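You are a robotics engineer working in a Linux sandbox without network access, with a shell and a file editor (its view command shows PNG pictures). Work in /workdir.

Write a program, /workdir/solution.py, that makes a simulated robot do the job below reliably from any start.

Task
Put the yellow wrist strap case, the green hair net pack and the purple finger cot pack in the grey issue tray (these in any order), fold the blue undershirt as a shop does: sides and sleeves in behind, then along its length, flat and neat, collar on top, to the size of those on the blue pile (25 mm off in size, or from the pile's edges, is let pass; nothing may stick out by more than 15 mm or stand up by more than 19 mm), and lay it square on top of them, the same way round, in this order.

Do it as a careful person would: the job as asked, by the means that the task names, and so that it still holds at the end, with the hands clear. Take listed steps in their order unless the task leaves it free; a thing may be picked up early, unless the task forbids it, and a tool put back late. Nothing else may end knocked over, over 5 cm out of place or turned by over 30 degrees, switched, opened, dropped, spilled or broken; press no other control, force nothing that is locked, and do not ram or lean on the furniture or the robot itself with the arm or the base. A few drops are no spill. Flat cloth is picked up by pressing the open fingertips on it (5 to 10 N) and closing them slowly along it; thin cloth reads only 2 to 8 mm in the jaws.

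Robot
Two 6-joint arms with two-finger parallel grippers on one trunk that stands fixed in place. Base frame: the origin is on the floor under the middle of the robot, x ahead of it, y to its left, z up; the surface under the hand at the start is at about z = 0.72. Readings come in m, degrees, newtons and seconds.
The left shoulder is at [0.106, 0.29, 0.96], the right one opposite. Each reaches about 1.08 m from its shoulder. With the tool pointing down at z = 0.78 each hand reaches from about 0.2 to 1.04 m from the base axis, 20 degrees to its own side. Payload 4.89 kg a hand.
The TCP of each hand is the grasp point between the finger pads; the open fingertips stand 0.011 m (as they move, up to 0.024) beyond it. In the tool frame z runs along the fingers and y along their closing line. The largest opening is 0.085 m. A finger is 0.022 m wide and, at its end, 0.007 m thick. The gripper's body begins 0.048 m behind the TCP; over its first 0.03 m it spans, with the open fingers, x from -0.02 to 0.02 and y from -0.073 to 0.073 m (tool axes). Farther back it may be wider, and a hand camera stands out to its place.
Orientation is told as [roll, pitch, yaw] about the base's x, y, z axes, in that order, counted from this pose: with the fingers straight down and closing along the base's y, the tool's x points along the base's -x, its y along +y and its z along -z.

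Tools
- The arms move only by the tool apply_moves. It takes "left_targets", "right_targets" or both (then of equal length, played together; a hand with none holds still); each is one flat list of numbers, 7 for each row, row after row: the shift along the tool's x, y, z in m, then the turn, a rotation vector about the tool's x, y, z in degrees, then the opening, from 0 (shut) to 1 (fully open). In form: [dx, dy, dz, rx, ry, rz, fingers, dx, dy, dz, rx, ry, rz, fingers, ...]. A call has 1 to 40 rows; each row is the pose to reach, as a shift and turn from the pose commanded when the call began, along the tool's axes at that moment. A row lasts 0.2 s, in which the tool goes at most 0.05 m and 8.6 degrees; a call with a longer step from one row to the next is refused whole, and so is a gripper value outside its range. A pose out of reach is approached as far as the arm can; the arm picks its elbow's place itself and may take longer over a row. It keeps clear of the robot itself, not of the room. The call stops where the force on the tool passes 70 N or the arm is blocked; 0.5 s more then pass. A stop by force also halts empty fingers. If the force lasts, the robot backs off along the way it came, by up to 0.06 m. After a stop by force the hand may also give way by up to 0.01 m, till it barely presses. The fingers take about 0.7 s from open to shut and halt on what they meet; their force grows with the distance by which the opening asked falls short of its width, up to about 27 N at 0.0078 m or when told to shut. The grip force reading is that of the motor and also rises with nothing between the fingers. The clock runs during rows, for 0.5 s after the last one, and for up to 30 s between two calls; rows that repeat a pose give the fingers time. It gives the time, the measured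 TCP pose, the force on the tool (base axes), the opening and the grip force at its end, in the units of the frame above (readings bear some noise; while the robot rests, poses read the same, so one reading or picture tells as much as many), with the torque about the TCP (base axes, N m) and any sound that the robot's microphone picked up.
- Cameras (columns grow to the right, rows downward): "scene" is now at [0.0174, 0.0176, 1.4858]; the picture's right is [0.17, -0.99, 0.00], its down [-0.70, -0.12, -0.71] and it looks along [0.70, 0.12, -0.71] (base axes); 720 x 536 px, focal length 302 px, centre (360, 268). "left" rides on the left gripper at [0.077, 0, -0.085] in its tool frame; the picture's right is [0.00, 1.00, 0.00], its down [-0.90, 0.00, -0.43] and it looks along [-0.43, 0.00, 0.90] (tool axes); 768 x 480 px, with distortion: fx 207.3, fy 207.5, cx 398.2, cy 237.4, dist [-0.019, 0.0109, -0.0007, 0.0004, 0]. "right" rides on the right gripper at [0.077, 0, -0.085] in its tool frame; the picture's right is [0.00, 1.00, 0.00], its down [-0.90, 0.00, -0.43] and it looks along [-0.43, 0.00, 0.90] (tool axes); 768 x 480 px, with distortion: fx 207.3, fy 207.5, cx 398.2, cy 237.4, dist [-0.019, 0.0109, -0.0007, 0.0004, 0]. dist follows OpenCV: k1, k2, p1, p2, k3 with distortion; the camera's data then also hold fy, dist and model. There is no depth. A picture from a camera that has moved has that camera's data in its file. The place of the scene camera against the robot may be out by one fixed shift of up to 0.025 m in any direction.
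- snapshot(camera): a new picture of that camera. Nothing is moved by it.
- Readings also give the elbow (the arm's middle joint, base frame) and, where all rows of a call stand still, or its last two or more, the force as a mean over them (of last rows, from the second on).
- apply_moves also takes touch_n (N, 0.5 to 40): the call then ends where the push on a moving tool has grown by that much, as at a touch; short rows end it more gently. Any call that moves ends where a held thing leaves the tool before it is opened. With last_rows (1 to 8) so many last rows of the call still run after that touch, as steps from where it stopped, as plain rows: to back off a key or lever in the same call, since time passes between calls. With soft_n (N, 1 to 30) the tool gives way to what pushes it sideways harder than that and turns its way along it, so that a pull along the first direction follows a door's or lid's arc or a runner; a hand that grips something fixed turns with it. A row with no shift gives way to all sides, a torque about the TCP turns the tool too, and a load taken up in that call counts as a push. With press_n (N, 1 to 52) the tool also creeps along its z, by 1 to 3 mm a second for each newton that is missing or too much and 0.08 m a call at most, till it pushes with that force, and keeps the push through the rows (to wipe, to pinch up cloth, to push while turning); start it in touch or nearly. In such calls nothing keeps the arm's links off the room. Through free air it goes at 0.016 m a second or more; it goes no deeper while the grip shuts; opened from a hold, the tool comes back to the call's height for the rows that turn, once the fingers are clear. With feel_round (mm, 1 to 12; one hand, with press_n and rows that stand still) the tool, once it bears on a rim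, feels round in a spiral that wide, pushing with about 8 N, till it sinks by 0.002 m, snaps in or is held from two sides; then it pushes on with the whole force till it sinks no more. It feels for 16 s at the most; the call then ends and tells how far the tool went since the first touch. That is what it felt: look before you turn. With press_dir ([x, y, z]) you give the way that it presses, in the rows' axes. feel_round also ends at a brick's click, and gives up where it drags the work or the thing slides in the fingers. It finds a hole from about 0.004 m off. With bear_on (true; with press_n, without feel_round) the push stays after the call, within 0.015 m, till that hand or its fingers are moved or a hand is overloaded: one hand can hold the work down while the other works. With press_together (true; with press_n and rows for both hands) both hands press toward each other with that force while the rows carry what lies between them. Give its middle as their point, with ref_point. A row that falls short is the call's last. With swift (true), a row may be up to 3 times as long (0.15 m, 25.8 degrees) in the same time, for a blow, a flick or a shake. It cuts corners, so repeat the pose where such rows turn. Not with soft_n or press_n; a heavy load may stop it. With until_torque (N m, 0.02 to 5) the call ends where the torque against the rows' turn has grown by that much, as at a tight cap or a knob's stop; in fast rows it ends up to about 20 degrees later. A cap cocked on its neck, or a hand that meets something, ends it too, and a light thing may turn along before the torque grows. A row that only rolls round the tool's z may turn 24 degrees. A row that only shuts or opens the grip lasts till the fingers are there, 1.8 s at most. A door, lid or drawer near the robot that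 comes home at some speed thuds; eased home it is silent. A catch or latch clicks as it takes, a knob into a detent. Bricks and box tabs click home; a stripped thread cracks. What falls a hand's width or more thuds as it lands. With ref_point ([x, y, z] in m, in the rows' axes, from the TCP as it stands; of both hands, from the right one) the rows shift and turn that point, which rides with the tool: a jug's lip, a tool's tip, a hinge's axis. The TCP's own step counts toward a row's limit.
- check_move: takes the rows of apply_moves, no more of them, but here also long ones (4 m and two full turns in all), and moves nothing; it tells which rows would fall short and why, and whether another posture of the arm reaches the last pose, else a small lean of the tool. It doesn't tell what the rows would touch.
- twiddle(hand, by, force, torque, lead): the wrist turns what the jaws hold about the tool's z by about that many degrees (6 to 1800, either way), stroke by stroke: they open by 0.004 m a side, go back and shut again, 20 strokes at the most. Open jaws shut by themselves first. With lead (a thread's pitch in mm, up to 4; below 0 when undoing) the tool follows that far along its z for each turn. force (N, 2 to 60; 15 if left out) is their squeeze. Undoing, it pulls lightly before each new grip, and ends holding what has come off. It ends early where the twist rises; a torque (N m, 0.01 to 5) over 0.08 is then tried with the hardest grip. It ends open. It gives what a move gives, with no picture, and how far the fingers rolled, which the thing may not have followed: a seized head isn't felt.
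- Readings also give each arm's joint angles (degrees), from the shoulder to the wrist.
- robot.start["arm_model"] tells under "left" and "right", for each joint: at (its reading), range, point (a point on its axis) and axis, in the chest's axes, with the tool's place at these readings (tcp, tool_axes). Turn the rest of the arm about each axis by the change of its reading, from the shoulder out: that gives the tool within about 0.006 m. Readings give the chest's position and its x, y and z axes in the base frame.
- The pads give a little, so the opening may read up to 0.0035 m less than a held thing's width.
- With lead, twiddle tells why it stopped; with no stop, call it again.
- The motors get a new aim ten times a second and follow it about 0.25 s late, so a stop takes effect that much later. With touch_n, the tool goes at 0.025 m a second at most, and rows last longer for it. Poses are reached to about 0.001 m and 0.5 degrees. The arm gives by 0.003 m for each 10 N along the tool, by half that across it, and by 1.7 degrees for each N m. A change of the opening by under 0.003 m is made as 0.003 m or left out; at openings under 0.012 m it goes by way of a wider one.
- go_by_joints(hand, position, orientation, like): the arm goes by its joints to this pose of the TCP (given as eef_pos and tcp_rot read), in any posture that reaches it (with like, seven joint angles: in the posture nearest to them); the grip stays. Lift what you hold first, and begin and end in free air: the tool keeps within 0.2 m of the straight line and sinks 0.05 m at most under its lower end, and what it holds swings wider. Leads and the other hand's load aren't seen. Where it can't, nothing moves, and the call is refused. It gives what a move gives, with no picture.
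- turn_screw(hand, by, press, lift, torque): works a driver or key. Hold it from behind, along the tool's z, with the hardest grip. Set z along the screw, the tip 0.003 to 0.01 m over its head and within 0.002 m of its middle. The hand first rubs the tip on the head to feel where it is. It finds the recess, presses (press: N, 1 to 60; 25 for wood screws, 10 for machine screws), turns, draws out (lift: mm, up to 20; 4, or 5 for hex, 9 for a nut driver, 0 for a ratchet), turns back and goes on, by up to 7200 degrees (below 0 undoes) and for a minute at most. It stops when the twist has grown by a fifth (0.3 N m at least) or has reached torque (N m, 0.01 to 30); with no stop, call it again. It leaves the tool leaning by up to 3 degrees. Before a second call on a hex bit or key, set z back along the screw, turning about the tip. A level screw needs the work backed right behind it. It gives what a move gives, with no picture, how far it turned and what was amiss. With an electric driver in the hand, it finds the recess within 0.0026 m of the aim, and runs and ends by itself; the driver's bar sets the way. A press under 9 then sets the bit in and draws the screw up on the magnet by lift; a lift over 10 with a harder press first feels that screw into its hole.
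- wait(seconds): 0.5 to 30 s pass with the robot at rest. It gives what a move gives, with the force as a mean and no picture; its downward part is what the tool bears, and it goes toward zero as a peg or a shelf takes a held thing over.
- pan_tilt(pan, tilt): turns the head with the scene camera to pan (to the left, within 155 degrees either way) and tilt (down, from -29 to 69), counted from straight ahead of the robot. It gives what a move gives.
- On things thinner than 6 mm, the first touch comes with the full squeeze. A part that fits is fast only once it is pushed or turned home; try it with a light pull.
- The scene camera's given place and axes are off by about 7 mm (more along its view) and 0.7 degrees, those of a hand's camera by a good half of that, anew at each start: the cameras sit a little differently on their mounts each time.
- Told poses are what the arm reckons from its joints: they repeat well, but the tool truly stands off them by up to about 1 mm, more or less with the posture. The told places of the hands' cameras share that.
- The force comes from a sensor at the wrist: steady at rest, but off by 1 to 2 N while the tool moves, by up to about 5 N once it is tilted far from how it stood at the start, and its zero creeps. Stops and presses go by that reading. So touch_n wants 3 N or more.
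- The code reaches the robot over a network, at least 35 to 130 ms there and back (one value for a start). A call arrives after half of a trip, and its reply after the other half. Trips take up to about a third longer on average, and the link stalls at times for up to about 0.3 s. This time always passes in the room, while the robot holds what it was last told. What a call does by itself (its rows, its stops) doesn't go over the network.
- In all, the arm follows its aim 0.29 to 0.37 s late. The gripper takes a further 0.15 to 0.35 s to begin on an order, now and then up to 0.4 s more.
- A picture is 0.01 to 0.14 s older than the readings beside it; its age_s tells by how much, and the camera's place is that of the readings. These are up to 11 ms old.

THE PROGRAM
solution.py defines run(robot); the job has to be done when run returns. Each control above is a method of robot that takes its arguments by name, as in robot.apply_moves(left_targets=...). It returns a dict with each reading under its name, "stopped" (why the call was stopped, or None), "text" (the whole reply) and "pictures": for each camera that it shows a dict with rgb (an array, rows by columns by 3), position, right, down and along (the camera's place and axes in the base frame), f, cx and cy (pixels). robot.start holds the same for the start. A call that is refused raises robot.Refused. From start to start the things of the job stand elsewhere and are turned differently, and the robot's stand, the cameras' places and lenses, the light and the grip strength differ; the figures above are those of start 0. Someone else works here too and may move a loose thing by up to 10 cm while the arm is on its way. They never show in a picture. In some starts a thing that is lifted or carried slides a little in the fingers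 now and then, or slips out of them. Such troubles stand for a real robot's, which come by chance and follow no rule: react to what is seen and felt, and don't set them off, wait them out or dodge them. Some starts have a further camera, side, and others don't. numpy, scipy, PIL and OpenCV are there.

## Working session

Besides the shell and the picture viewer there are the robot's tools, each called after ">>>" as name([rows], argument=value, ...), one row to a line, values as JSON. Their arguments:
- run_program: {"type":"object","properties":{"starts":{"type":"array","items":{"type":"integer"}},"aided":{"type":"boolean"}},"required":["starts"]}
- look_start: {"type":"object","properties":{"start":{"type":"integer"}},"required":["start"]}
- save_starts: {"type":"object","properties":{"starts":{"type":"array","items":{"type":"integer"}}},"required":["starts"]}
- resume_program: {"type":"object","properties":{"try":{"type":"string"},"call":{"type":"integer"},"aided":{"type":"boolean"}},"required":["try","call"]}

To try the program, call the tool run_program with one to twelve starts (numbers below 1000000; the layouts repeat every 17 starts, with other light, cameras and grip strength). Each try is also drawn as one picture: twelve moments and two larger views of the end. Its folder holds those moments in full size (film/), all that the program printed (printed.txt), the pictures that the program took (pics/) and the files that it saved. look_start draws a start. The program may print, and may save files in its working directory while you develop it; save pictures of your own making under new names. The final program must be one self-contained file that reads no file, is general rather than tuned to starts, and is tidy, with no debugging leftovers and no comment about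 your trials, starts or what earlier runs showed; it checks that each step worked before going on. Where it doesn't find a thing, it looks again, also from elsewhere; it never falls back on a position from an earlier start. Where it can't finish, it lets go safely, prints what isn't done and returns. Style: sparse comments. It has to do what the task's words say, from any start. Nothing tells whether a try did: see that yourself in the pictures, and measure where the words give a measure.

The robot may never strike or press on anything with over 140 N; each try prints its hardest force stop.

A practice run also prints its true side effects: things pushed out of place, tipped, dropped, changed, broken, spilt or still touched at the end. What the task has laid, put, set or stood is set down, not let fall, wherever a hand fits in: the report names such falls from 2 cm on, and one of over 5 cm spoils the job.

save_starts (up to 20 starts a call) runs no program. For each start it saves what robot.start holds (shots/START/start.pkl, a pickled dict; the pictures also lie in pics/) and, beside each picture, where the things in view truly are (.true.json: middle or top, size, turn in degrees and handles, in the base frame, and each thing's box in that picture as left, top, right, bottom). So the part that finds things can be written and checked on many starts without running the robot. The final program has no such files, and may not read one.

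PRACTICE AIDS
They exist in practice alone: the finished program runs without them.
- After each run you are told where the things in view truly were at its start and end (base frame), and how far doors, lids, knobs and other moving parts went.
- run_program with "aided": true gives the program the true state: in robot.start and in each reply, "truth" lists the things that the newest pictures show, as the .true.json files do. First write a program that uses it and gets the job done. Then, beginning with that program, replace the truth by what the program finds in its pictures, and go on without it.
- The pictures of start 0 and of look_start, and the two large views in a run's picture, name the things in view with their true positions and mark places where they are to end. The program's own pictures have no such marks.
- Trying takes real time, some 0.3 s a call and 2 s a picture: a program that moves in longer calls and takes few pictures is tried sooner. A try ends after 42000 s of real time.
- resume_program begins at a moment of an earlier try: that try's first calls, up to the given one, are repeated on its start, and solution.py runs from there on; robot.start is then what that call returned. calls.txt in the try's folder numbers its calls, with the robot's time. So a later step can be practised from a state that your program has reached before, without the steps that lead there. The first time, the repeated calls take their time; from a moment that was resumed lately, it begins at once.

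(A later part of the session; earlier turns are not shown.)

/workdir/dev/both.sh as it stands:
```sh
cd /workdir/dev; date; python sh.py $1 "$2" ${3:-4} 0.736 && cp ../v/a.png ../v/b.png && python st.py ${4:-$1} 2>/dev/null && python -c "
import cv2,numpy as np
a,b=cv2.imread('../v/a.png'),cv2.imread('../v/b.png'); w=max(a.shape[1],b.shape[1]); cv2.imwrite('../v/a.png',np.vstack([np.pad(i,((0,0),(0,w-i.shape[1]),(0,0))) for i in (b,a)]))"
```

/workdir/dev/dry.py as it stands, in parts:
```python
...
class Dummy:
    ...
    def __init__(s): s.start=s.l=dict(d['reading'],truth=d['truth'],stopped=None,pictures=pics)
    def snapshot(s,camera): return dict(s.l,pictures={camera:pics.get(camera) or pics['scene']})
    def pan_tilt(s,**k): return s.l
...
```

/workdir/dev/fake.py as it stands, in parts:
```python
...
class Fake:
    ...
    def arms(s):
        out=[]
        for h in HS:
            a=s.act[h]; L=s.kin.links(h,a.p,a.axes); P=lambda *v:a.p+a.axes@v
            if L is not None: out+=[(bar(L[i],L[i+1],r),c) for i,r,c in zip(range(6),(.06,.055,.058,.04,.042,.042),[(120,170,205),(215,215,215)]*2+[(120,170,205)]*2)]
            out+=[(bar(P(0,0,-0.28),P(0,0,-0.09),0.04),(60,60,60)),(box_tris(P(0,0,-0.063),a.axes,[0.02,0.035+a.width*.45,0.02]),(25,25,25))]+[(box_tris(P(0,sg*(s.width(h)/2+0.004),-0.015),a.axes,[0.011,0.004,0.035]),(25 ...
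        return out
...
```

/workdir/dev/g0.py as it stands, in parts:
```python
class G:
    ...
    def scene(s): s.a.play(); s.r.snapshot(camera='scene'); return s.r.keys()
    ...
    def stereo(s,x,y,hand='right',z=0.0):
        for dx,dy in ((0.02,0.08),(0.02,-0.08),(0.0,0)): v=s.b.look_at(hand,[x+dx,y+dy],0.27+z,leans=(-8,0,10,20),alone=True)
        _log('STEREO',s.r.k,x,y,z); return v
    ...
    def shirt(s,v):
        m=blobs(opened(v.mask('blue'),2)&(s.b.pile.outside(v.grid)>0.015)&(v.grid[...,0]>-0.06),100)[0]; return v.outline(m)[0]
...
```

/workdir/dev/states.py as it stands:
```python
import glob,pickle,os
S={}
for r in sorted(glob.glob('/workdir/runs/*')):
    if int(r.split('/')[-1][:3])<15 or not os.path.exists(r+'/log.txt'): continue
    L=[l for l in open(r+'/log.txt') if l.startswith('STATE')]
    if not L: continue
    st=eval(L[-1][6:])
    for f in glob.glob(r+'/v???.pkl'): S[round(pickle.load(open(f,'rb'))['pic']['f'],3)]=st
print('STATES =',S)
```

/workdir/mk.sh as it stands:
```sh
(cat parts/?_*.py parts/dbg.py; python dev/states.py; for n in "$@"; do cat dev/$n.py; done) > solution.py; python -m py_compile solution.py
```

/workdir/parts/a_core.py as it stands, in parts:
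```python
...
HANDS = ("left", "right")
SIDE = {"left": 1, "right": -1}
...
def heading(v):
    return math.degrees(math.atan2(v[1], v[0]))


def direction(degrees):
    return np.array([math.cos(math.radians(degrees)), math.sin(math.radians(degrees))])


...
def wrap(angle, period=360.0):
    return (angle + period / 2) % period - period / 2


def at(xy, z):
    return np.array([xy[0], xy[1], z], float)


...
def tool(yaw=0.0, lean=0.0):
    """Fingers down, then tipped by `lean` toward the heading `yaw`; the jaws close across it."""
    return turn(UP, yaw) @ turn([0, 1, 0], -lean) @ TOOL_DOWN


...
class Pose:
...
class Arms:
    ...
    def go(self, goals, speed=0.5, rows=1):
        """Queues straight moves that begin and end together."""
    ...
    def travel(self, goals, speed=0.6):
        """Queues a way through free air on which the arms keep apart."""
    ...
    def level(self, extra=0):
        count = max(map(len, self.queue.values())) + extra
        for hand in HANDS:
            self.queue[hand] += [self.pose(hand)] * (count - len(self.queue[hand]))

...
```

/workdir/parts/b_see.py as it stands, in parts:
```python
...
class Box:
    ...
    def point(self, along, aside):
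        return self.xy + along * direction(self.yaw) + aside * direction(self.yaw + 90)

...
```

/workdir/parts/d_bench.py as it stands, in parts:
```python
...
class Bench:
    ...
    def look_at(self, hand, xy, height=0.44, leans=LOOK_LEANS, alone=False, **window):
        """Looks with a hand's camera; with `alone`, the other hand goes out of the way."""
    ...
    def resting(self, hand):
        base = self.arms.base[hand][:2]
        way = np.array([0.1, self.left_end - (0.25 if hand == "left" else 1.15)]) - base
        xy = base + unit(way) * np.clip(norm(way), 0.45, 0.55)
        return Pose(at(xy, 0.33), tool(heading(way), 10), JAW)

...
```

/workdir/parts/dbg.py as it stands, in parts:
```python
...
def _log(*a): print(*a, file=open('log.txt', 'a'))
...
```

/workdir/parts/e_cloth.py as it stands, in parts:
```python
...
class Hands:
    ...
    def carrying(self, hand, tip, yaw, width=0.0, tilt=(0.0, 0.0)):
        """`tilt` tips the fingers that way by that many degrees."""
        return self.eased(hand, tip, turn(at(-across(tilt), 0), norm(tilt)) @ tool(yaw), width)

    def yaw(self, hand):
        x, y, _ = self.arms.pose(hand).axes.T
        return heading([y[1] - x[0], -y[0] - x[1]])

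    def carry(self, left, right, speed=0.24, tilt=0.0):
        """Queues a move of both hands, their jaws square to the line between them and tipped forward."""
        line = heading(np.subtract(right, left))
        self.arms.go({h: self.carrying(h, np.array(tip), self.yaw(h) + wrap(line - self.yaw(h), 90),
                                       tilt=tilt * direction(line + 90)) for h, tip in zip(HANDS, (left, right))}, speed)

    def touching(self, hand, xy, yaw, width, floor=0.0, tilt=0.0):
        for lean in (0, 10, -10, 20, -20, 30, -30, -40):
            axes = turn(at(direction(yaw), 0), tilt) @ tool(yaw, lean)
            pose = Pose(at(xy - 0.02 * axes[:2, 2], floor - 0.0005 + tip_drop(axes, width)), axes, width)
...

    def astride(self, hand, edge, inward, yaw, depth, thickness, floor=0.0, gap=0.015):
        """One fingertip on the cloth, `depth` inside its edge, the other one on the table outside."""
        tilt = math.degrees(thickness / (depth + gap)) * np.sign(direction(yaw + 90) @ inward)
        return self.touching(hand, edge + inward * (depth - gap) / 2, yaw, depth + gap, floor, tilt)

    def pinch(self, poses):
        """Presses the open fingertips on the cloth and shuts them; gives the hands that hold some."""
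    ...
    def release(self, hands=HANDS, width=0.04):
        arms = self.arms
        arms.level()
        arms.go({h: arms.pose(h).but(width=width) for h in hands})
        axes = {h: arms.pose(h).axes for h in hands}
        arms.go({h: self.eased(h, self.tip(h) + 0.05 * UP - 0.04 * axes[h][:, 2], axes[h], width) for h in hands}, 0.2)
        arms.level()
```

View /workdir/v/a.png

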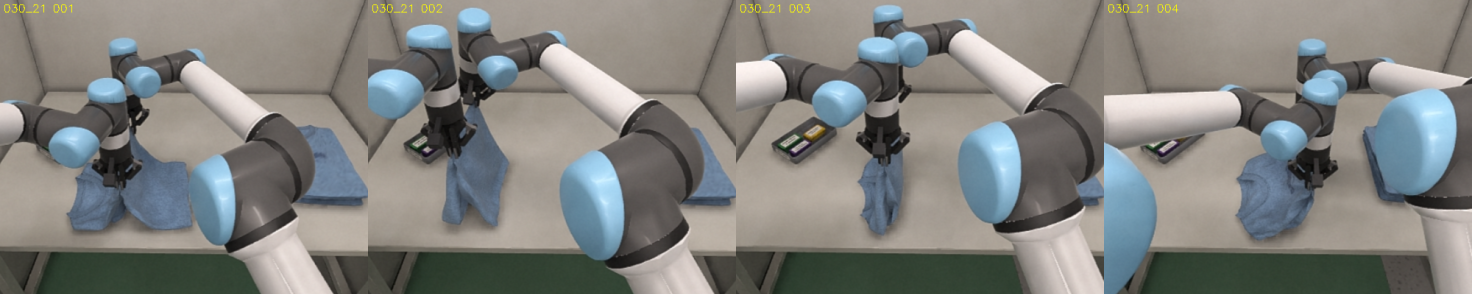

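```bash
cd /workdir/dev && python sh.py 026_21,027_21 "" 5 0.62 | cut -c1-170; tail -3 ../runs/026_start21/calls.txt ../runs/027_start21/calls.txt; ls ../runs/027_start21
```

```text
#1 t151.0 9 |l [.201,.29,.023] F[-.1,.4,5.6] w0.0507 |r [.201,-.257,.019] F[-1.1,-.6,10.6] w0.0712 
#2 t152.8 3 |l [.201,.29,.026] F[1.6,-.3,7.9] w0.0036 |r [.2,-.256,.028] F[-1.3,-.1,9.2] w0.0232 
#3 t154.0 3 |l [.201,.29,.026] F[1.6,.1,7.2] w0.0036 |r [.2,-.256,.028] F[.9,-.9,9.2] w0.0061 
#4 t156.9 7 |l [.15,.288,.544] F[.5,-1.3,-.4] w0.0036 |r [.151,-.302,.543] F[-.2,.7,-.7] w0.0055 
  snap v001 scene [[.139,-.265,.48],[.135,-.325,.148],[.168,.203,.048],[.135,.161,.316],[.155,.313,.417]] top 1.263
#5 t161.8 21 |l [.46,.276,.075] F[.2,.1,.4] w0.0036 |r [.461,-.288,.073] F[.0,-.9,.0] w0.0055 
  snap v002 scene [[.423,-.255,.023],[.124,-.337,.015],[-.002,.211,.001],[.268,.155,.005],[.37,.309,.013]] top 0.792
  snap v003 right [[.428,-.258,.011],[.124,-.337,.015],[-.002,.211,.001],[.268,.155,.005],[.368,.312,.002]] top 0.756
#7 t168.9 9 |l [.02,.212,.024] F[-1.0,-.4,6.4] w0.0428 |r [.12,-.315,.024] F[-1.0,.2,6.0] w0.042 
#8 t174.5 1 |l [.02,.212,.026] F[1.1,-1.3,5.3] w0.0032 |r [.122,-.315,.026] F[.3,-.1,10.3] w0.0032 
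g5 [[ 0.0204986  0.2115014]
 [ 0.1211904 -.316    ]] [.215 0.229] [.1945014 0.1078096]
#9 t179.6 18 |l [.049,.211,.199] F[.4,.2,-.3] w0.0032 |r [.04,-.316,.124] F[-.5,-.8,.3] w0.0029 
  snap v005 scene [[.225,-.254,.011],[.041,-.328,.124],[.034,.212,.175],[.07,.159,.005],[.172,.315,.002]] top 0.909
#10 t182.1 8 |l [.235,.209,.044] F[.0,.6,.1] w0.0032 |r [.148,-.317,.042] F[.6,-.4,.1] w0.0029 
  snap v006 scene [[.225,-.254,.011],[.145,-.33,.041],[.208,.214,.035],[.071,.159,.005],[.174,.316,.002]] top 0.78
  snap v007 right [[.225,-.254,.011],[.153,-.334,.012],[.208,.226,.019],[.071,.159,.005],[.174,.316,.002]] top 0.755
STEREO 11 0.16 0.12 0.0

#1 t195.2 10 |l [.046,-.265,.025] F[.3,.4,4.9] w0.05 |r [.277,-.266,.026] F[-1.0,-.9,10.6] w0.0511 
#2 t196.0 1 |l [.046,-.265,.025] F[-.2,.0,5.4] w0.05 |r [.277,-.266,.026] F[-1.5,-.5,9.8] w0.0511 
#3 t198.1 1 |l [.047,-.266,.029] F[2.9,.4,11.0] w0.0061 |r [.278,-.266,.03] F[-2.4,-.4,14.1] w0.0072 
#4 t200.7 10 |l [.046,-.02,.275] F[2.4,-.1,-1.3] w0.0047 |r [.277,-.02,.273] F[-2.2,-.9,-1.0] w0.0068 
  snap v001 scene [[.247,-.008,.245],[.12,-.087,.241],[.21,.222,.018],[.071,.159,.005],[.174,.316,.002]] top 0.997
#5 t203.4 10 |l [.045,.277,.061] F[2.0,-.8,-.5] w0.0047 |r [.262,.266,.06] F[-4.5,-2.1,.0] w0.0068 
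  snap v002 scene [[.25,.278,.032],[.118,.203,.053],[.211,.256,.009],[.075,.191,.005],[.174,.349,.002]] top 0.797
FAIL run:904 run:987 stereo:956 look_at:572 play:246 <run_path>.Trouble: a move is out of reach or brings the arms too close together

calls.txt
film
film.png
log.txt
pics
printed.txt
solution.py
v001.pkl
v001.png
v002.pkl
v002.pngtail: option used in invalid context -- 3
```

View /workdir/v/a.png

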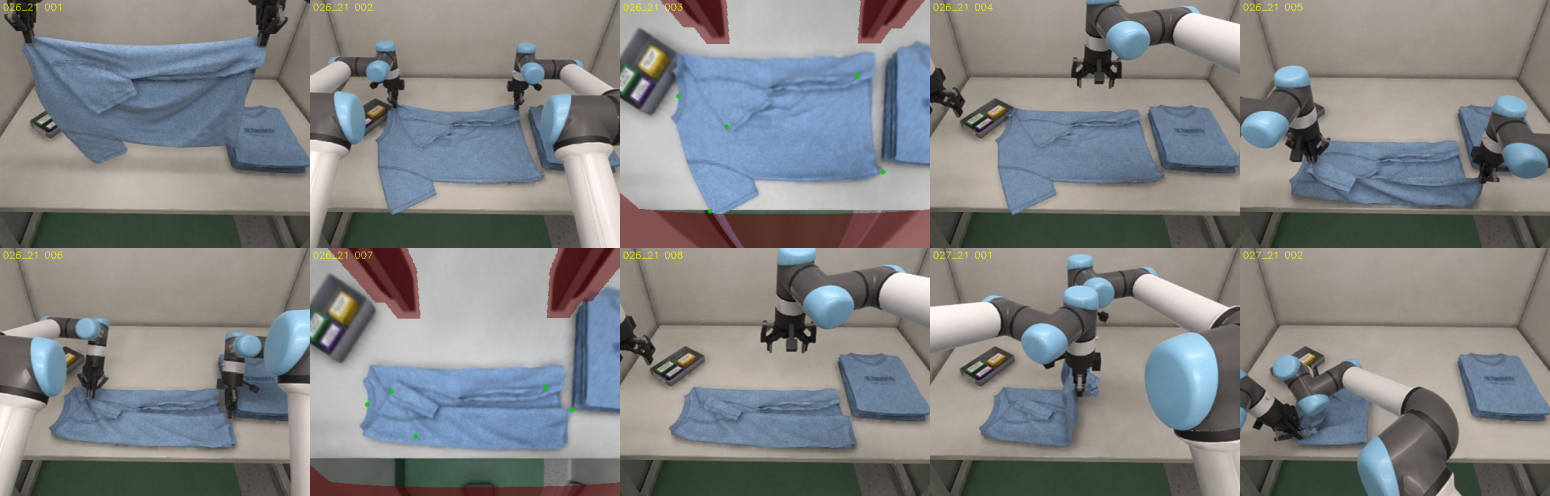

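```bash
cd /workdir && python - <<'E'
import re
s=open('parts/e_cloth.py').read()
s=s.replace('''    def carry(self, left, right, speed=0.24, tilt=0.0):
        """Queues a move of both hands, their jaws square to the line between them and tipped forward."""
        line = heading(np.subtract(right, left))
        self.arms.go({h: self.carrying(h, np.array(tip), self.yaw(h) + wrap(line - self.yaw(h), 90),
                                       tilt=tilt * direction(line + 90)) for h, tip in zip(HANDS, (left, right))}, speed)

    def touching(self, hand, xy, yaw, width, floor=0.0, tilt=0.0):
        for lean in (0, 10, -10, 20, -20, 30, -30, -40):
''','''    def carry(self, left, right, speed=0.24, tilt=0.0, splay=0.0):
        """Queues a move of both hands, their jaws square to the line between them, tipped forward and inward."""
        line = heading(np.subtract(right, left))
        self.arms.go({h: self.carrying(h, np.array(tip), self.yaw(h) + wrap(line - self.yaw(h), 90),
                                       tilt=tilt * direction(line + 90) + splay * SIDE[h] * direction(line))
                      for h, tip in zip(HANDS, (left, right))}, speed)

    def touching(self, hand, xy, yaw, width, floor=0.0, tilt=0.0, lean=0.0):
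        for lean in np.add(lean, (0, 10, -10, 20, -20, 30, -30, 40, -40)):
''')
s=s.replace("floor=0.0, gap=0.015):","floor=0.0, gap=0.012, lean=0.0):").replace("depth + gap, floor, tilt)","depth + gap, floor, tilt, lean)")
open('parts/e_cloth.py','w').write(s)
s=open('dev/dry.py').read()
s=s.replace("pics.get(camera) or pics['scene']","pics.get(camera) or list(pics.values())[0]")
open('dev/dry.py','w').write(s)
E
cat >> dev/g0.py <<'E'
    def hemover(s):
        a,h=s.a,s.h; p=s.shirt(s.b.look_at('right',[0.18,s.y0+0.1],0.4,alone=True)); Y=np.array([0,1.])
        q=p[abs(p[:,1]-p[:,1].min()-0.1)<0.02][:,0]; X=np.array([q.min()+0.02,q.max()-0.024]); E=np.array([p[abs(p[:,0]-x)<0.006][:,1].min() for x in X])
        p=s.shirt(s.b.look_at('left',[0.18,s.y0+0.55],0.4)); top=p[:,1].max(); q=p[abs(p[:,1]-top+0.1)<0.02][:,0]; X2=X-X.mean()+(q.min()+q.max())/2-0.002; S=np.array([p[abs(p[:,0]-x)<0.006][:,1].max() for x in X2]); _log('hem',X,E,X2,S,top)
        assert len(h.pinch({k:h.astride(k,np.array([X[i],E[i]]),Y,0,0.04,0.006,lean=8*SIDE[k]) for i,k in enumerate(HANDS)}))==2
        F=(S+E)/2; R=F-E-0.022
        for ang in (25,60,90,120,150,174):
            c,n=direction(ang); k=1-0.1*n; h.carry(*[[X[i]+(X2-X)[i]*ang/180,F[i]-R[i]*c*k,0.005+R[i]*n*k] for i in (0,1)],0.24,np.clip(90-ang,-50,20),8)
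            if ang in (90,174): s.scene()
        h.release(width=0.035); return s.stereo(0.16,top-0.17)
E
cat > dev/f3.py <<'E'
@logged
def run(robot):
    g=G(robot); g.hemover(); g.scene()
E
sh mk.sh g0 f3 && python dev/dry.py 026_21 8 1500 | cut -c1-150; tail -n 2 runs/026_start21/calls.txt
```

```text
wall 12:30:14
#1 [0s t=188.1] 3 |l [0.1,0.37,0.33] F[0.0,0.0,8.0] w0.085 |r [0.125,-0.207,0.33] F[0.0,0.0,8.0] w0.085 
  snap v001 right [[0.225, -0.254, 0.011], [0.153, -0.334, 0.012], [0.208, 0.226, 0.019], [0.071, 0.159, 0.005], [0.174, 0.316, 0.002]] top 0.755
#2 [0s t=189.2] 3 |l [0.125,0.243,0.33] F[0.0,0.0,8.0] w0.085 |r [0.125,-0.207,0.33] F[0.0,0.0,8.0] w0.085 
  snap v002 left [[0.225, -0.254, 0.011], [0.153, -0.334, 0.012], [0.208, 0.226, 0.019], [0.071, 0.159, 0.005], [0.174, 0.316, 0.002]] top 0.755
hem [0.05 0.27] [-0.328 -0.318] [0.081 0.301] [0.306 0.318] 0.3500000000000001
#3 [0s t=191.7] 10 |l [0.047,-0.316,0.024] F[0.0,0.0,8.0] w0.052 |r [0.273,-0.306,0.024] F[0.0,0.0,8.0] w0.052 
#4 [0s t=192.8] 3 |l [0.047,-0.316,0.025] F[0.0,0.0,8.0] w0.004 |r [0.273,-0.306,0.025] F[0.0,0.0,8.0] w0.004 
#5 [0s t=195.5] 11 |l [0.062,-0.011,0.294] F[0.0,0.0,8.0] w0.004 |r [0.289,0.0,0.295] F[0.0,0.0,8.0] w0.004 
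  snap v003 scene [[0.225, -0.254, 0.011], [0.153, -0.334, 0.012], [0.208, 0.226, 0.019], [0.071, 0.159, 0.005], [0.174, 0.316, 0.002]] top 0.755
gaps [0.08, 0.06, 0.05, 0.05, 0.05, 0.04, 0.03, 0.01, 0.0, -0.0, -0.01] ('left', array([0.076, 0.297, 0.051]), array([ 0.16, -0.76, -0.63]), True, 30)
FAIL run:912 run:1009 hemover:1005 scene:930 _spyplay:918 play:246 Trouble: a move is out of reach or brings the arms too close together

124 192.4 s apply_moves
125 192.4 s snapshot
```

```bash
cd /workdir && sed -i 's/np.clip(90-ang,-50,20),8)/np.clip(90-ang,-40,20),8+ang\/18)/' dev/g0.py && sh mk.sh g0 f3 && python dev/dry.py 026_21 8 900 | cut -c1-250
```

```text
wall 12:30:22
.33] F[0.0,0.0,8.0] w0.085 |r [0.174,0.255,0.2] F[0.0,0.0,8.0] w0.085 
  snap v005 right [[0.225, -0.254, 0.011], [0.153, -0.334, 0.012], [0.208, 0.226, 0.019], [0.071, 0.159, 0.005], [0.174, 0.316, 0.002]] top 0.755
#8 [0s t=201.6] 4 |l [0.1,0.37,0.33] F[0.0,0.0,8.0] w0.085 |r [0.235,0.1,0.175] F[0.0,0.0,8.0] w0.085 
  snap v006 right [[0.225, -0.254, 0.011], [0.153, -0.334, 0.012], [0.208, 0.226, 0.019], [0.071, 0.159, 0.005], [0.174, 0.316, 0.002]] top 0.755
#9 [1s t=202.5] 2 |l [0.1,0.37,0.33] F[0.0,0.0,8.0] w0.085 |r [0.215,0.18,0.175] F[0.0,0.0,8.0] w0.085 
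  snap v007 right [[0.225, -0.254, 0.011], [0.153, -0.334, 0.012], [0.208, 0.226, 0.019], [0.071, 0.159, 0.005], [0.174, 0.316, 0.002]] top 0.755
STEREO 7 0.16 0.18000000000000008 0.0
  snap v008 scene [[0.225, -0.254, 0.011], [0.153, -0.334, 0.012], [0.208, 0.226, 0.019], [0.071, 0.159, 0.005], [0.174, 0.316, 0.002]] top 0.755
```

>>> resume_program(try="026_start21", call=125, aided=true)

```text
start 21: the program ran to its end; ended at 218 s after 20 calls; force stops 0; side effects: none; picture: runs/031_start21/film.png
truly, at the start (base frame, m): yellow wrist strap case middle [0.678, 0.432, 0.733], turned -84.0 degrees; tray top [0.888, 0.401, 0.724], turned -123.0 degrees; green hair net pack middle [0.568, 0.374, 0.735], turned -91.0 degrees; purple finger cot pack middle [0.488, 0.367, 0.735], turned 80.0 degrees; blue undershirt middle [0.69, -0.026, 0.759], its own corners (two of the hem, then the upper outer ends) [[0.561, 0.005, 0.722], [0.642, -0.012, 0.722], [0.684, -0.096, 0.721], [0.598, 0.086, 0.721]], the middle of its top edge [0.811, -0.023, 0.722], 14% lying open; grey issue tray middle [0.888, 0.401, 0.737], turned -123.0 degrees
truly, at the end (base frame, m): yellow wrist strap case middle [0.922, 0.375, 0.737], turned -33.0 degrees; tray top [0.888, 0.4, 0.724], turned -123.0 degrees; green hair net pack middle [0.858, 0.448, 0.739], turned -33.0 degrees; purple finger cot pack middle [0.828, 0.399, 0.739], turned 146.0 degrees; blue undershirt middle [0.617, 0.143, 0.735], its own corners (two of the hem, then the upper outer ends) [[0.694, 0.236, 0.732], [0.587, 0.305, 0.724], [0.663, 0.214, 0.734], [0.527, 0.148, 0.725]], the middle of its top edge [0.628, 0.308, 0.722], 24% lying open; grey issue tray middle [0.888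, 0.4, 0.737], turned -123.0 degrees
wall 12:30:36
```

```bash
cd /workdir && sh dev/both.sh 031_21
```

```text
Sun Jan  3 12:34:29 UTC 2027
  snap v001 right [[.225,-.254,.011],[.153,-.334,.012],[.208,.226,.019],[.071,.159,.005],[.174,.316,.002]] top 0.755
  snap v002 left [[.225,-.254,.011],[.153,-.334,.012],[.208,.226,.019],[.071,.159,.005],[.174,.316,.002]] top 0.755
hem [.05  0.272] [-.326 -.312] [.057 0.279] [.292 0.304] 0.3360000000000001
#3 t199.5 10 |l [.047,-.315,.025] F[.8,1.1,1.6] w0.0528 |r [.277,-.302,.033] F[-2.8,-4.7,20.8] w0.054 
#4 t200.3 1 |l [.048,-.315,.025] F[-.7,1.0,4.9] w0.0528 |r [.277,-.301,.033] F[.3,-3.1,13.4] w0.0536 
#5 t201.2 1 |l [.048,-.316,.025] F[.6,.4,6.8] w0.0532 |r [.277,-.301,.034] F[-.7,-1.2,11.1] w0.0532 
#6 t203.7 3 |l [.049,-.315,.029] F[-.2,2.6,12.8] w0.0076 |r [.278,-.302,.037] F[.3,-4.2,13.8] w0.0029 
#7 t206.3 10 |l [.048,-.018,.287] F[.7,-.4,-.6] w0.0036 |r [.281,-.003,.286] F[.6,-.2,-1.0] w0.0029 
  snap v003 scene [[.227,-.015,.22],[.126,-.057,.27],[.205,.21,.018],[.065,.146,.005],[.171,.305,.002]] top 1.003
#8 t209.9 10 |l [.05,.28,.053] F[-1.0,-.4,-.5] w0.0036 |r [.265,.279,.055] F[-1.2,-1.2,.1] w0.0029 
  snap v004 scene [[.235,.239,.013],[.124,.305,.015],[.203,.215,.013],[.067,.148,.005],[.168,.309,.002]] top 0.771
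  snap v005 right [[.234,.236,.012],[.127,.305,.004],[.203,.214,.014],[.067,.148,.005],[.168,.308,.002]] top 0.774
STEREO 7 0.16 0.16600000000000006 0.0
```

View /workdir/v/a.png

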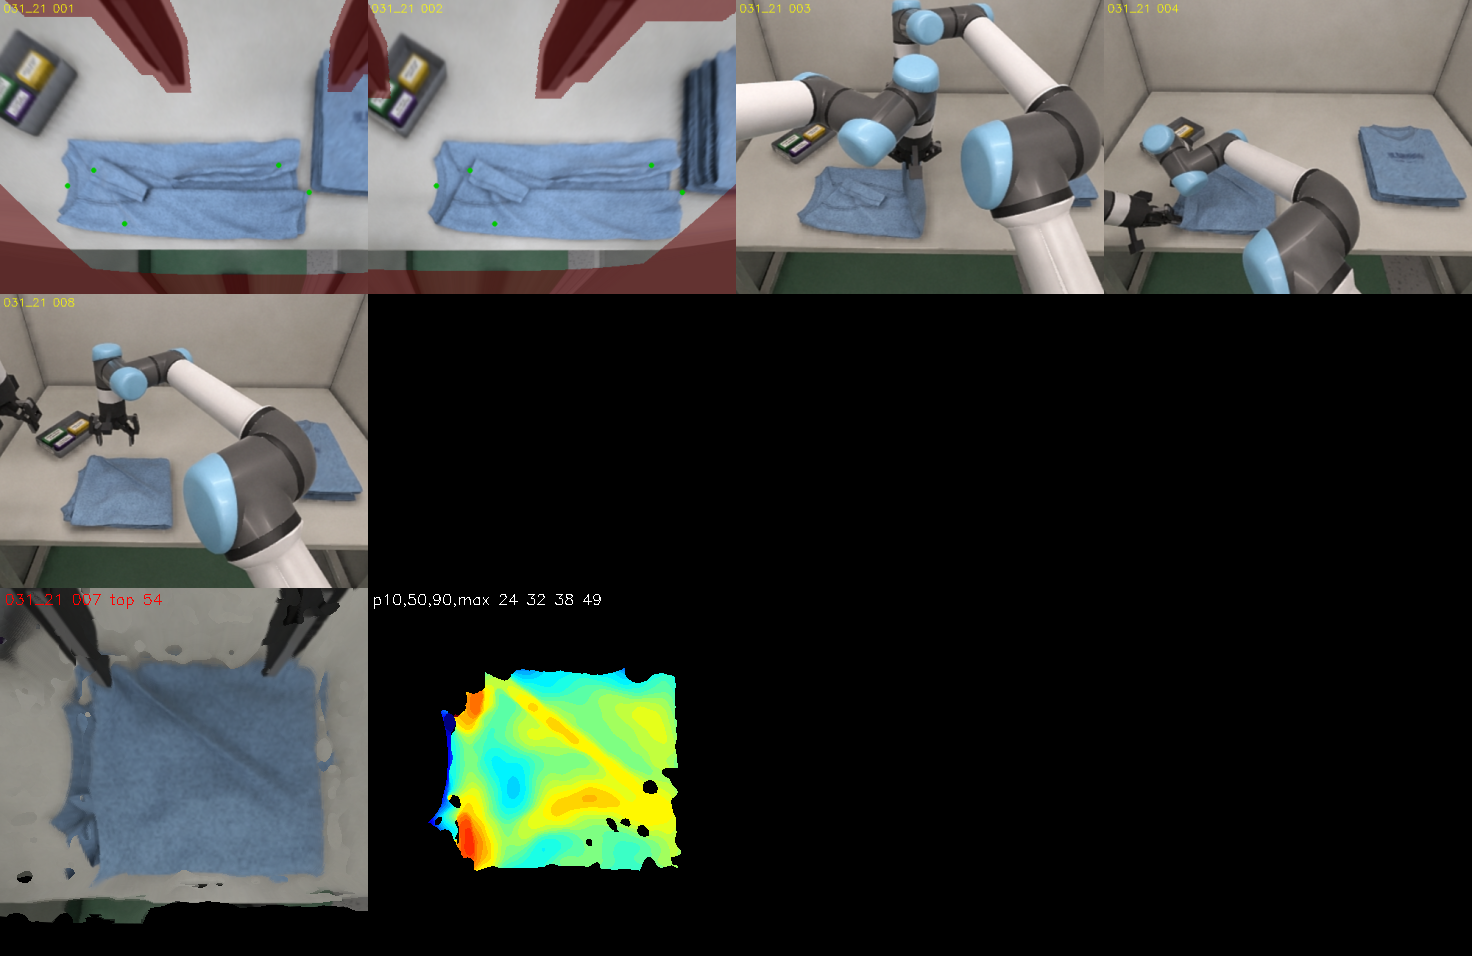

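```bash
cd /workdir && cat > dev/f3.py <<'E'
@logged
def run(robot):
    g=G(robot); h=g.h; a=g.a; P=g.b.pile; Y=np.array([0,-1.])
    a.travel({'right':Pose([0.05,0.0,0.2],tool(30),0.06)}); a.level()
    assert len(h.pinch({'left':h.astride('left',np.array([0.272,0.308]),Y,0,0.06,0.012,lean=-8),'right':h.astride('right',np.array([0.06,0.293]),Y,0,0.055,0.012,lean=8)}))==2
    w=0.218; F=-0.012; R=0.28
    def C(xy,z,yaw,tilt=0,sp=0.24,splay=10): d=direction(yaw+90)*w/2; h.carry(at(xy+d,z),at(xy-d,z),sp,tilt,splay)
    for ang in (25,60,90): c,n=direction(ang); C(np.array([0.166,F+R*c]),0.01+R*n,-90)
    g.scene(); C(np.array([0.15,-0.05]),0.38,-75); C(np.array([0.1,-0.2]),0.39,0,0,0.3); g.scene()
    o=np.array([-0.11,0.07]); C(P.point(-0.17,0)+o-[0.03,0],0.38,P.yaw,0,0.3); g.scene()
E
sh mk.sh g0 f3 && python dev/dry.py 031_21 8 1200 | grep -v snap| cut -c1-250; tail -n 2 runs/031_start21/calls.txt
```

```text
wall 12:34:49
#1 [0s t=219.7] 9 |l [0.275,0.287,0.022] F[0.0,0.0,8.0] w0.072 |r [0.057,0.275,0.023] F[0.0,0.0,8.0] w0.067 
#2 [0s t=220.8] 3 |l [0.275,0.287,0.025] F[0.0,0.0,8.0] w0.004 |r [0.057,0.275,0.025] F[0.0,0.0,8.0] w0.004 
#3 [0s t=223.5] 11 |l [0.278,-0.012,0.314] F[0.0,0.0,8.0] w0.004 |r [0.053,-0.012,0.314] F[0.0,0.0,8.0] w0.004 
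#4 [0s t=225.6] 8 |l [0.1,-0.087,0.414] F[0.0,0.0,8.0] w0.004 |r [0.1,-0.313,0.414] F[0.0,0.0,8.0] w0.004 
#5 [0s t=226.9] 4 |l [0.012,-0.299,0.404] F[0.0,0.0,8.0] w0.004 |r [0.005,-0.525,0.404] F[0.0,0.0,8.0] w0.004 

144 217.5 s snapshot
145 217.6 s snapshot
```

```bash
cd /workdir && cat >> dev/f3.py <<'E'
    for ang in (85,60,35): c,n=direction(ang); C(P.point(-0.18+0.3*c,0)+o,0.01+0.3*n,P.yaw)
    g.scene(); C(P.point(0.125,0)+o,0.085,P.yaw,-20); g.scene(); h.release(['left']); a.travel({'left':g.b.resting('left')}); g.scene()
    t=h.tip('right'); a.go({'right':h.carrying('right',t-at(o,0),P.yaw,tilt=(-20,10))},0.15); g.scene(); h.release(['right']); g.stereo(*P.xy,z=0.057); g.b.look_at('right',P.xy+[0.04,0])
E
sh mk.sh g0 f3 && python dev/dry.py 031_21 8 2500 | grep -v snap| cut -c1-250
```

```text
wall 12:34:58
,0.414] F[0.0,0.0,8.0] w0.004 |r [0.1,-0.313,0.414] F[0.0,0.0,8.0] w0.004 
#5 [0s t=226.9] 4 |l [0.012,-0.299,0.404] F[0.0,0.0,8.0] w0.004 |r [0.005,-0.525,0.404] F[0.0,0.0,8.0] w0.004 
#6 [0s t=229.0] 8 |l [0.272,-0.302,0.204] F[0.0,0.0,8.0] w0.004 |r [0.27,-0.533,0.206] F[0.0,0.0,8.0] w0.004 
#7 [0s t=230.1] 3 |l [0.331,-0.299,0.104] F[0.0,0.0,8.0] w0.004 |r [0.338,-0.535,0.107] F[0.0,0.0,8.0] w0.004 
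#8 [0s t=232.6] 10 |l [0.1,0.37,0.33] F[0.0,0.0,8.0] w0.085 |r [0.338,-0.535,0.107] F[0.0,0.0,8.0] w0.004 
#9 [0s t=234.1] 5 |r [0.442,-0.602,0.109] F[0.0,0.0,8.0] w0.004 
#10 [0s t=236.0] 7 |l [0.1,0.37,0.33] F[0.0,0.0,8.0] w0.085 |r [0.391,-0.408,0.232] F[0.0,0.0,8.0] w0.085 
#11 [0s t=237.1] 3 |l [0.1,0.37,0.33] F[0.0,0.0,8.0] w0.085 |r [0.391,-0.568,0.232] F[0.0,0.0,8.0] w0.085 
#12 [0s t=238.0] 2 |l [0.1,0.37,0.33] F[0.0,0.0,8.0] w0.085 |r [0.371,-0.488,0.232] F[0.0,0.0,8.0] w0.085 
STEREO 10 0.3181354675292969 -0.487712158203125 0.057
#13 [0s t=239.1] 3 |l [0.1,0.37,0.33] F[0.0,0.0,8.0] w0.085 |r [0.289,-0.488,0.37] F[0.0,0.0,8.0] w0.085 
```

>>> resume_program(try="031_start21", call=145, aided=true)

```text
start 21: the program ran to its end; ended at 250 s after 27 calls; force stops 0; side effects: none; picture: runs/032_start21/film.png
truly, at the start (base frame, m): yellow wrist strap case middle [0.678, 0.432, 0.733], turned -84.0 degrees; tray top [0.888, 0.401, 0.724], turned -123.0 degrees; green hair net pack middle [0.568, 0.374, 0.735], turned -91.0 degrees; purple finger cot pack middle [0.488, 0.367, 0.735], turned 80.0 degrees; blue undershirt middle [0.69, -0.026, 0.759], its own corners (two of the hem, then the upper outer ends) [[0.561, 0.005, 0.722], [0.642, -0.012, 0.722], [0.684, -0.096, 0.721], [0.598, 0.086, 0.721]], the middle of its top edge [0.811, -0.023, 0.722], 14% lying open; grey issue tray middle [0.888, 0.401, 0.737], turned -123.0 degrees
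truly, at the end (base frame, m): yellow wrist strap case middle [0.922, 0.375, 0.737], turned -33.0 degrees; tray top [0.888, 0.4, 0.724], turned -123.0 degrees; green hair net pack middle [0.858, 0.448, 0.739], turned -33.0 degrees; purple finger cot pack middle [0.828, 0.399, 0.739], turned 146.0 degrees; blue undershirt middle [0.791, -0.513, 0.794], its own corners (two of the hem, then the upper outer ends) [[0.879, -0.366, 0.793], [0.985, -0.569, 0.782], [0.777, -0.468, 0.824], [0.788, -0.585, 0.792]], the middle of its top edge [0.862, -0.592, 0.823], 25% lying open; folded blue undershirt middle [0.782, -0.464, 0.769], turned -93.0 degrees; folded blue undershirt middle [0.799, -0.468, 0.749], turned -92.0 degrees; folded blue undershirt middle [0.793, -0.465, 0.729], turned -95.0 degrees
wall 12:38:25
```

```bash
cd /workdir && sh dev/both.sh 032_21
```

```text
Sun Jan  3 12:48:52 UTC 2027
#1 t221.0 9 |l [.275,.288,.024] F[-.1,.0,2.6] w0.0724 |r [.057,.275,.025] F[-.1,-.1,3.6] w0.0676 
#2 t221.8 1 |l [.275,.288,.023] F[-.7,-.1,4.7] w0.0728 |r [.057,.276,.025] F[-.4,.1,4.8] w0.068 
#3 t222.6 1 |l [.275,.288,.023] F[-1.1,.5,6.2] w0.0728 |r [.057,.276,.025] F[-.4,.7,5.3] w0.068 
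#4 t225.1 3 |l [.277,.288,.032] F[.4,-.2,20.9] w0.0065 |r [.058,.276,.031] F[-.2,-3.1,16.8] w0.0116 
#5 t228.1 11 |l [.277,-.012,.313] F[.0,.5,-.2] w0.0044 |r [.053,-.013,.314] F[-.4,-.2,-1.2] w0.0097 
  snap v001 scene [[.238,.0,.258],[.076,.033,.28],[.139,.087,.118],[.058,-.03,.166],[.047,.001,.224]] top 1.053
#6 t230.4 8 |l [.099,-.091,.413] F[3.2,-10.9,-.3] w0.0044 |r [.1,-.311,.414] F[-3.1,10.7,-1.9] w0.0104 
  snap v002 scene [[.066,-.104,.353],[.096,-.276,.4],[.029,-.222,.226],[.104,-.312,.264],[.079,-.308,.338]] top 1.154
#7 t231.9 4 |l [.01,-.302,.403] F[3.4,-10.7,.0] w0.0044 |r [.004,-.523,.404] F[-3.5,10.5,-1.1] w0.0104 
  snap v003 scene [[-.024,-.312,.342],[.002,-.488,.39],[-.063,-.433,.215],[.01,-.523,.252],[-.017,-.52,.327]] top 1.143
#8 t234.2 8 |l [.269,-.306,.206] F[1.5,-11.5,.5] w0.0044 |r [.27,-.531,.206] F[-3.6,10.6,-.6] w0.0104 
  snap v004 scene [[.248,-.32,.14],[.27,-.491,.194],[.141,-.426,.11],[.195,-.526,.09],[.237,-.529,.147]] top 0.945
#9 t235.8 3 |l [.329,-.302,.104] F[1.1,-11.8,-.7] w0.0044 |r [.337,-.532,.109] F[-3.5,10.8,2.9] w0.0104 
  snap v005 scene [[.294,-.334,.072],[.336,-.494,.103],[.185,-.414,.108],[.213,-.523,.072],[.283,-.531,.09]] top 0.855
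#10 t240.4 10 |l [.101,.369,.331] F[.3,-.2,-.1] w0.0851 |r [.338,-.534,.108] F[-1.2,-.6,1.3] w0.0091 
  snap v006 scene [[.295,-.333,.079],[.352,-.499,.106],[.189,-.414,.107],[.214,-.524,.072],[.285,-.53,.1]] top 0.854
#11 t242.2 5 |r [.443,-.601,.11] F[-2.1,.0,1.6] w0.0091 
  snap v007 scene [[.417,-.366,.073],[.459,-.568,.109],[.317,-.47,.104],[.328,-.585,.072],[.398,-.6,.094]] top 0.852
  snap v008 right [[.419,-.366,.073],[.525,-.569,.062],[.317,-.468,.104],[.328,-.585,.072],[.402,-.592,.103]] top 0.849
  snap v009 right [[.419,-.366,.073],[.525,-.569,.062],[.317,-.468,.104],[.328,-.585,.072],[.402,-.592,.103]] top 0.85
STEREO 10 0.3181354675292969 -.487712158203125 0.057
```

View /workdir/v/a.png

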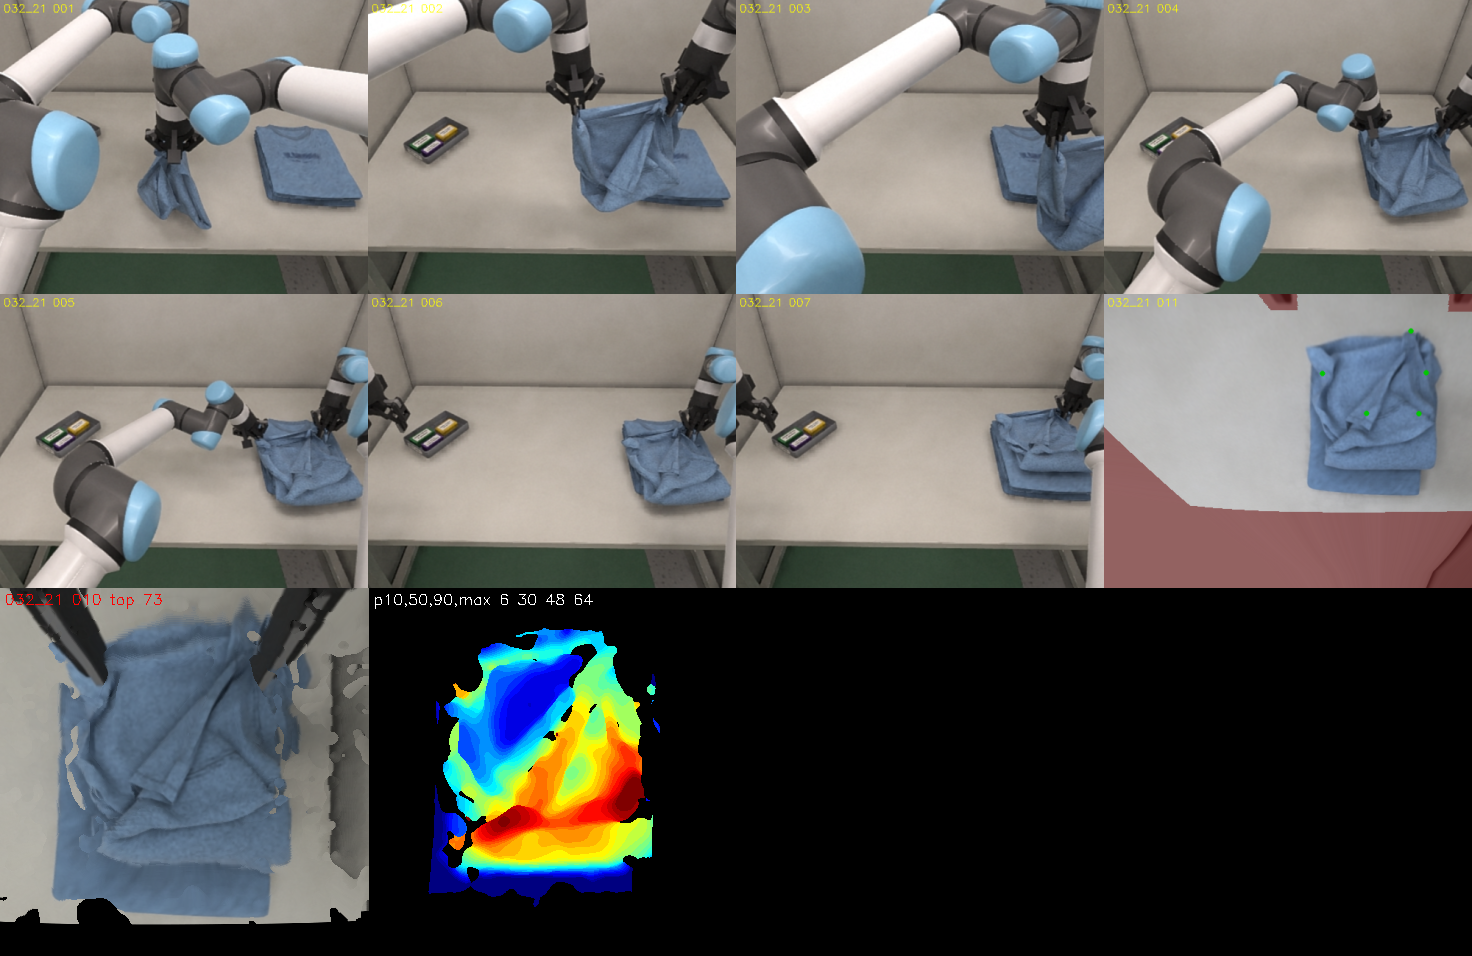

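```bash
cd /workdir && cp dev/f3.py dev/f_bag.py && cat >> dev/g0.py <<'E'
    def across2(s,x0,x1,y,width=0.07,floor=0.004):
        h=s.h; assert len(h.pinch({k:h.touching(k,np.array([x,y]),0,width,floor,lean=5*SIDE[k]) for k,x in zip(HANDS,(x0,x1))}))==2
        return lambda y,z,tilt=0,sp=0.2: h.carry([x0-0.001,y,z],[x1+0.001,y,z],sp,tilt,8)
E
cat > dev/f3.py <<'E'
@logged
def run(robot):
    g=G(robot); h=g.h; a=g.a
    p=g.shirt(g.b.look_at('right',[0.18,-0.15],0.4)); y1=-0.15; q=p[abs(p[:,1]-y1)<0.02][:,0]
    L=g.across2(q.min()+0.024,q.max()-0.028,y1)
    L(y1+0.03,0.1); L(y1+0.14,0.185); a.level(1); g.scene(); L(y1+0.08,0.12); L(y1-0.005,0.025,-35); h.release(width=0.035)
    p=g.shirt(g.b.look_at('right',[0.18,0.05],0.4,alone=True)); g.scene(); yc=p[:,1].max()-0.345; q=p[abs(p[:,1]-yc)<0.02][:,0]; yf=np.percentile(p[:,1],8); d=yc-yf; _log(yc,yf)
    L=g.across2(q.min()+0.024,q.max()-0.028,yc)
    L(yf+0.7*d,0.7*d); L(yf,d+0.015); g.scene(); L(yf-0.75*d,0.75*d+0.01,-10); L(yf-d-0.0,0.035,-30); g.scene(); h.release(width=0.035); g.stereo(0.15,yf-d+0.17); g.b.look_at('right',[0.18,-0.1],0.4)
E
sh mk.sh g0 f3 && python dev/dry.py 029_21 3 2500 | grep -v snap| cut -c1-150
```

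```text
wall 12:49:56
#1 [0s t=170.4] 4 |l [0.101,0.37,0.331] F[0.0,0.0,8.0] w0.085 |r [0.125,-0.15,0.33] F[0.0,0.0,8.0] w0.085 
#2 [0s t=172.7] 9 |l [0.066,-0.15,0.02] F[0.0,0.0,8.0] w0.07 |r [0.288,-0.15,0.02] F[0.0,0.0,8.0] w0.07 
#3 [0s t=173.8] 3 |l [0.066,-0.15,0.029] F[0.0,0.0,8.0] w0.004 |r [0.288,-0.15,0.029] F[0.0,0.0,8.0] w0.004 
#4 [0s t=175.9] 8 |l [0.064,-0.01,0.209] F[0.0,0.0,8.0] w0.004 |r [0.29,-0.01,0.209] F[0.0,0.0,8.0] w0.004 
#5 [0s t=180.0] 18 |l [0.1,0.37,0.33] F[0.0,0.0,8.0] w0.085 |r [0.125,0.05,0.33] F[0.0,0.0,8.0] w0.085 
0.013000000000000123 -0.33199999999999996
#6 [0s t=182.1] 8 |l [0.076,0.013,0.02] F[0.0,0.0,8.0] w0.07 |r [0.292,0.013,0.02] F[0.0,0.0,8.0] w0.07 
#7 [0s t=183.2] 3 |l [0.076,0.013,0.029] F[0.0,0.0,8.0] w0.004 |r [0.292,0.013,0.029] F[0.0,0.0,8.0] w0.004 
#8 [0s t=186.5] 14 |l [0.07,-0.328,0.383] F[0.0,0.0,8.0] w0.004 |r [0.294,-0.332,0.384] F[0.0,0.0,8.0] w0.004 
FAIL run:912 run:1018 <lambda>:1009 carry:809 carrying:800 eased:796 Trouble: the left hand does not reach [ 0.08 -0.59  0.27]
```

```bash
cd /workdir && sed -i 's/y1=-0.15;/y1=-0.16;/' dev/f3.py && sh mk.sh g0 f3
```

```text
(no output)
```

>>> resume_program(try="029_start21", call=112, aided=true)

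```text
start 21: the program ran to its end; ended at 197 s after 20 calls; force stops 1, the hardest at 83 N; side effects: undershirt is still touched; picture: runs/033_start21/film.png
truly, at the start (base frame, m): yellow wrist strap case middle [0.678, 0.432, 0.733], turned -84.0 degrees; tray top [0.888, 0.401, 0.724], turned -123.0 degrees; green hair net pack middle [0.568, 0.374, 0.735], turned -91.0 degrees; purple finger cot pack middle [0.488, 0.367, 0.735], turned 80.0 degrees; blue undershirt middle [0.69, -0.026, 0.759], its own corners (two of the hem, then the upper outer ends) [[0.561, 0.005, 0.722], [0.642, -0.012, 0.722], [0.684, -0.096, 0.721], [0.598, 0.086, 0.721]], the middle of its top edge [0.811, -0.023, 0.722], 14% lying open; grey issue tray middle [0.888, 0.401, 0.737], turned -123.0 degrees
truly, at the end (base frame, m): yellow wrist strap case middle [0.922, 0.375, 0.737], turned -33.0 degrees; tray top [0.888, 0.4, 0.724], turned -123.0 degrees; green hair net pack middle [0.858, 0.448, 0.739], turned -33.0 degrees; purple finger cot pack middle [0.828, 0.399, 0.739], turned 146.0 degrees; blue undershirt middle [0.658, -0.281, 0.752], its own corners (two of the hem, then the upper outer ends) [[0.583, -0.24, 0.745], [0.677, -0.227, 0.728], [0.607, -0.166, 0.721], [0.703, -0.239, 0.759]], the middle of its top edge [0.637, -0.099, 0.722], 25% lying open; folded blue undershirt middle [0.786, -0.487, 0.769], turned -92.0 degrees; folded blue undershirt middle [0.803, -0.488, 0.749], turned -91.0 degrees; folded blue undershirt middle [0.797, -0.486, 0.729], turned -93.0 degrees
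wall 12:50:14
```

```bash
cd /workdir && sh dev/both.sh 033_21
```

```text
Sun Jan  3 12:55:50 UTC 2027
  snap v001 right [[.097,-.249,.005],[.182,-.314,.016],[.092,.218,.001],[.255,.172,.005],[.168,.331,.002]] top 0.75
#2 t173.2 9 |l [.074,-.16,.021] F[.8,.0,.2] w0.0705 |r [.29,-.16,.022] F[-.3,-1.0,4.0] w0.0699 
#3 t174.1 1 |l [.074,-.16,.02] F[.4,-.1,1.1] w0.0705 |r [.29,-.16,.022] F[-1.3,-1.1,6.5] w0.0705 
#4 t174.9 1 |l [.074,-.161,.019] F[.2,.3,5.0] w0.0705 |r [.29,-.16,.022] F[-1.1,-1.0,6.5] w0.0705 
#5 t175.7 1 |l [.074,-.161,.019] F[.0,.9,6.6] w0.0709 |r [.29,-.16,.022] F[-.9,-1.0,6.3] w0.0705 
#6 t178.1 3 |l [.074,-.161,.027] F[.4,.1,4.4] w0.0044 |r [.29,-.16,.03] F[.4,.0,6.0] w0.0065 
#7 t180.3 8 |l [.07,-.02,.21] F[.6,-.2,-.4] w0.004 |r [.292,-.021,.209] F[.0,-.4,.0] w0.0065 
  snap v002 scene [[.1,-.023,.111],[.209,-.052,.036],[.089,.183,.001],[.253,.141,.005],[.165,.299,.002]] top 0.934
  snap v003 right [[.108,-.111,.02],[.214,-.101,.001],[.094,.172,.001],[.257,.126,.005],[.172,.287,.002]] top 0.766
-.03699999999999992 -.21399999999999997
#9 t187.9 8 |l [.08,-.038,.022] F[.2,.0,1.4] w0.0705 |r [.3,-.037,.023] F[.1,.4,4.3] w0.0699 
#10 t188.7 1 |l [.08,-.038,.021] F[.4,.2,3.5] w0.0709 |r [.301,-.037,.022] F[-.2,-.5,6.7] w0.0705 
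#11 t189.5 1 |l [.08,-.038,.02] F[.3,.7,5.8] w0.0709 |r [.301,-.037,.022] F[-.4,-.4,6.5] w0.0705 
#12 t191.5 3 |l [.08,-.038,.028] F[.7,.0,4.2] w0.0055 |r [.301,-.037,.029] F[.0,-.3,6.7] w0.0072 
#13 t194.6 8 |l [.077,-.214,.217] F[1.0,.2,-.4] w0.0047 |r [.302,-.213,.216] F[-.2,-.3,-.1] w0.0047 
  snap v005 scene [[.126,-.194,.025],[.219,-.186,.008],[.143,-.126,.001],[.245,-.185,.04],[.174,-.038,.002]] top 0.94
#14 t196.9 7 |l [.078,-.375,.068] F[.3,.6,-.7] w0.0044 |r [.307,-.365,.093] F[.2,2.8,10.1] w0.0032 STOP
FAIL run:912 run:1018 scene:930 _spyplay:918 play:258 call:898 RuntimeError: stopped in row 7 (right hand): the force on the tool passed its limit at 83 N (the readings are from after the stop); the commanded pose is now the measured one
```

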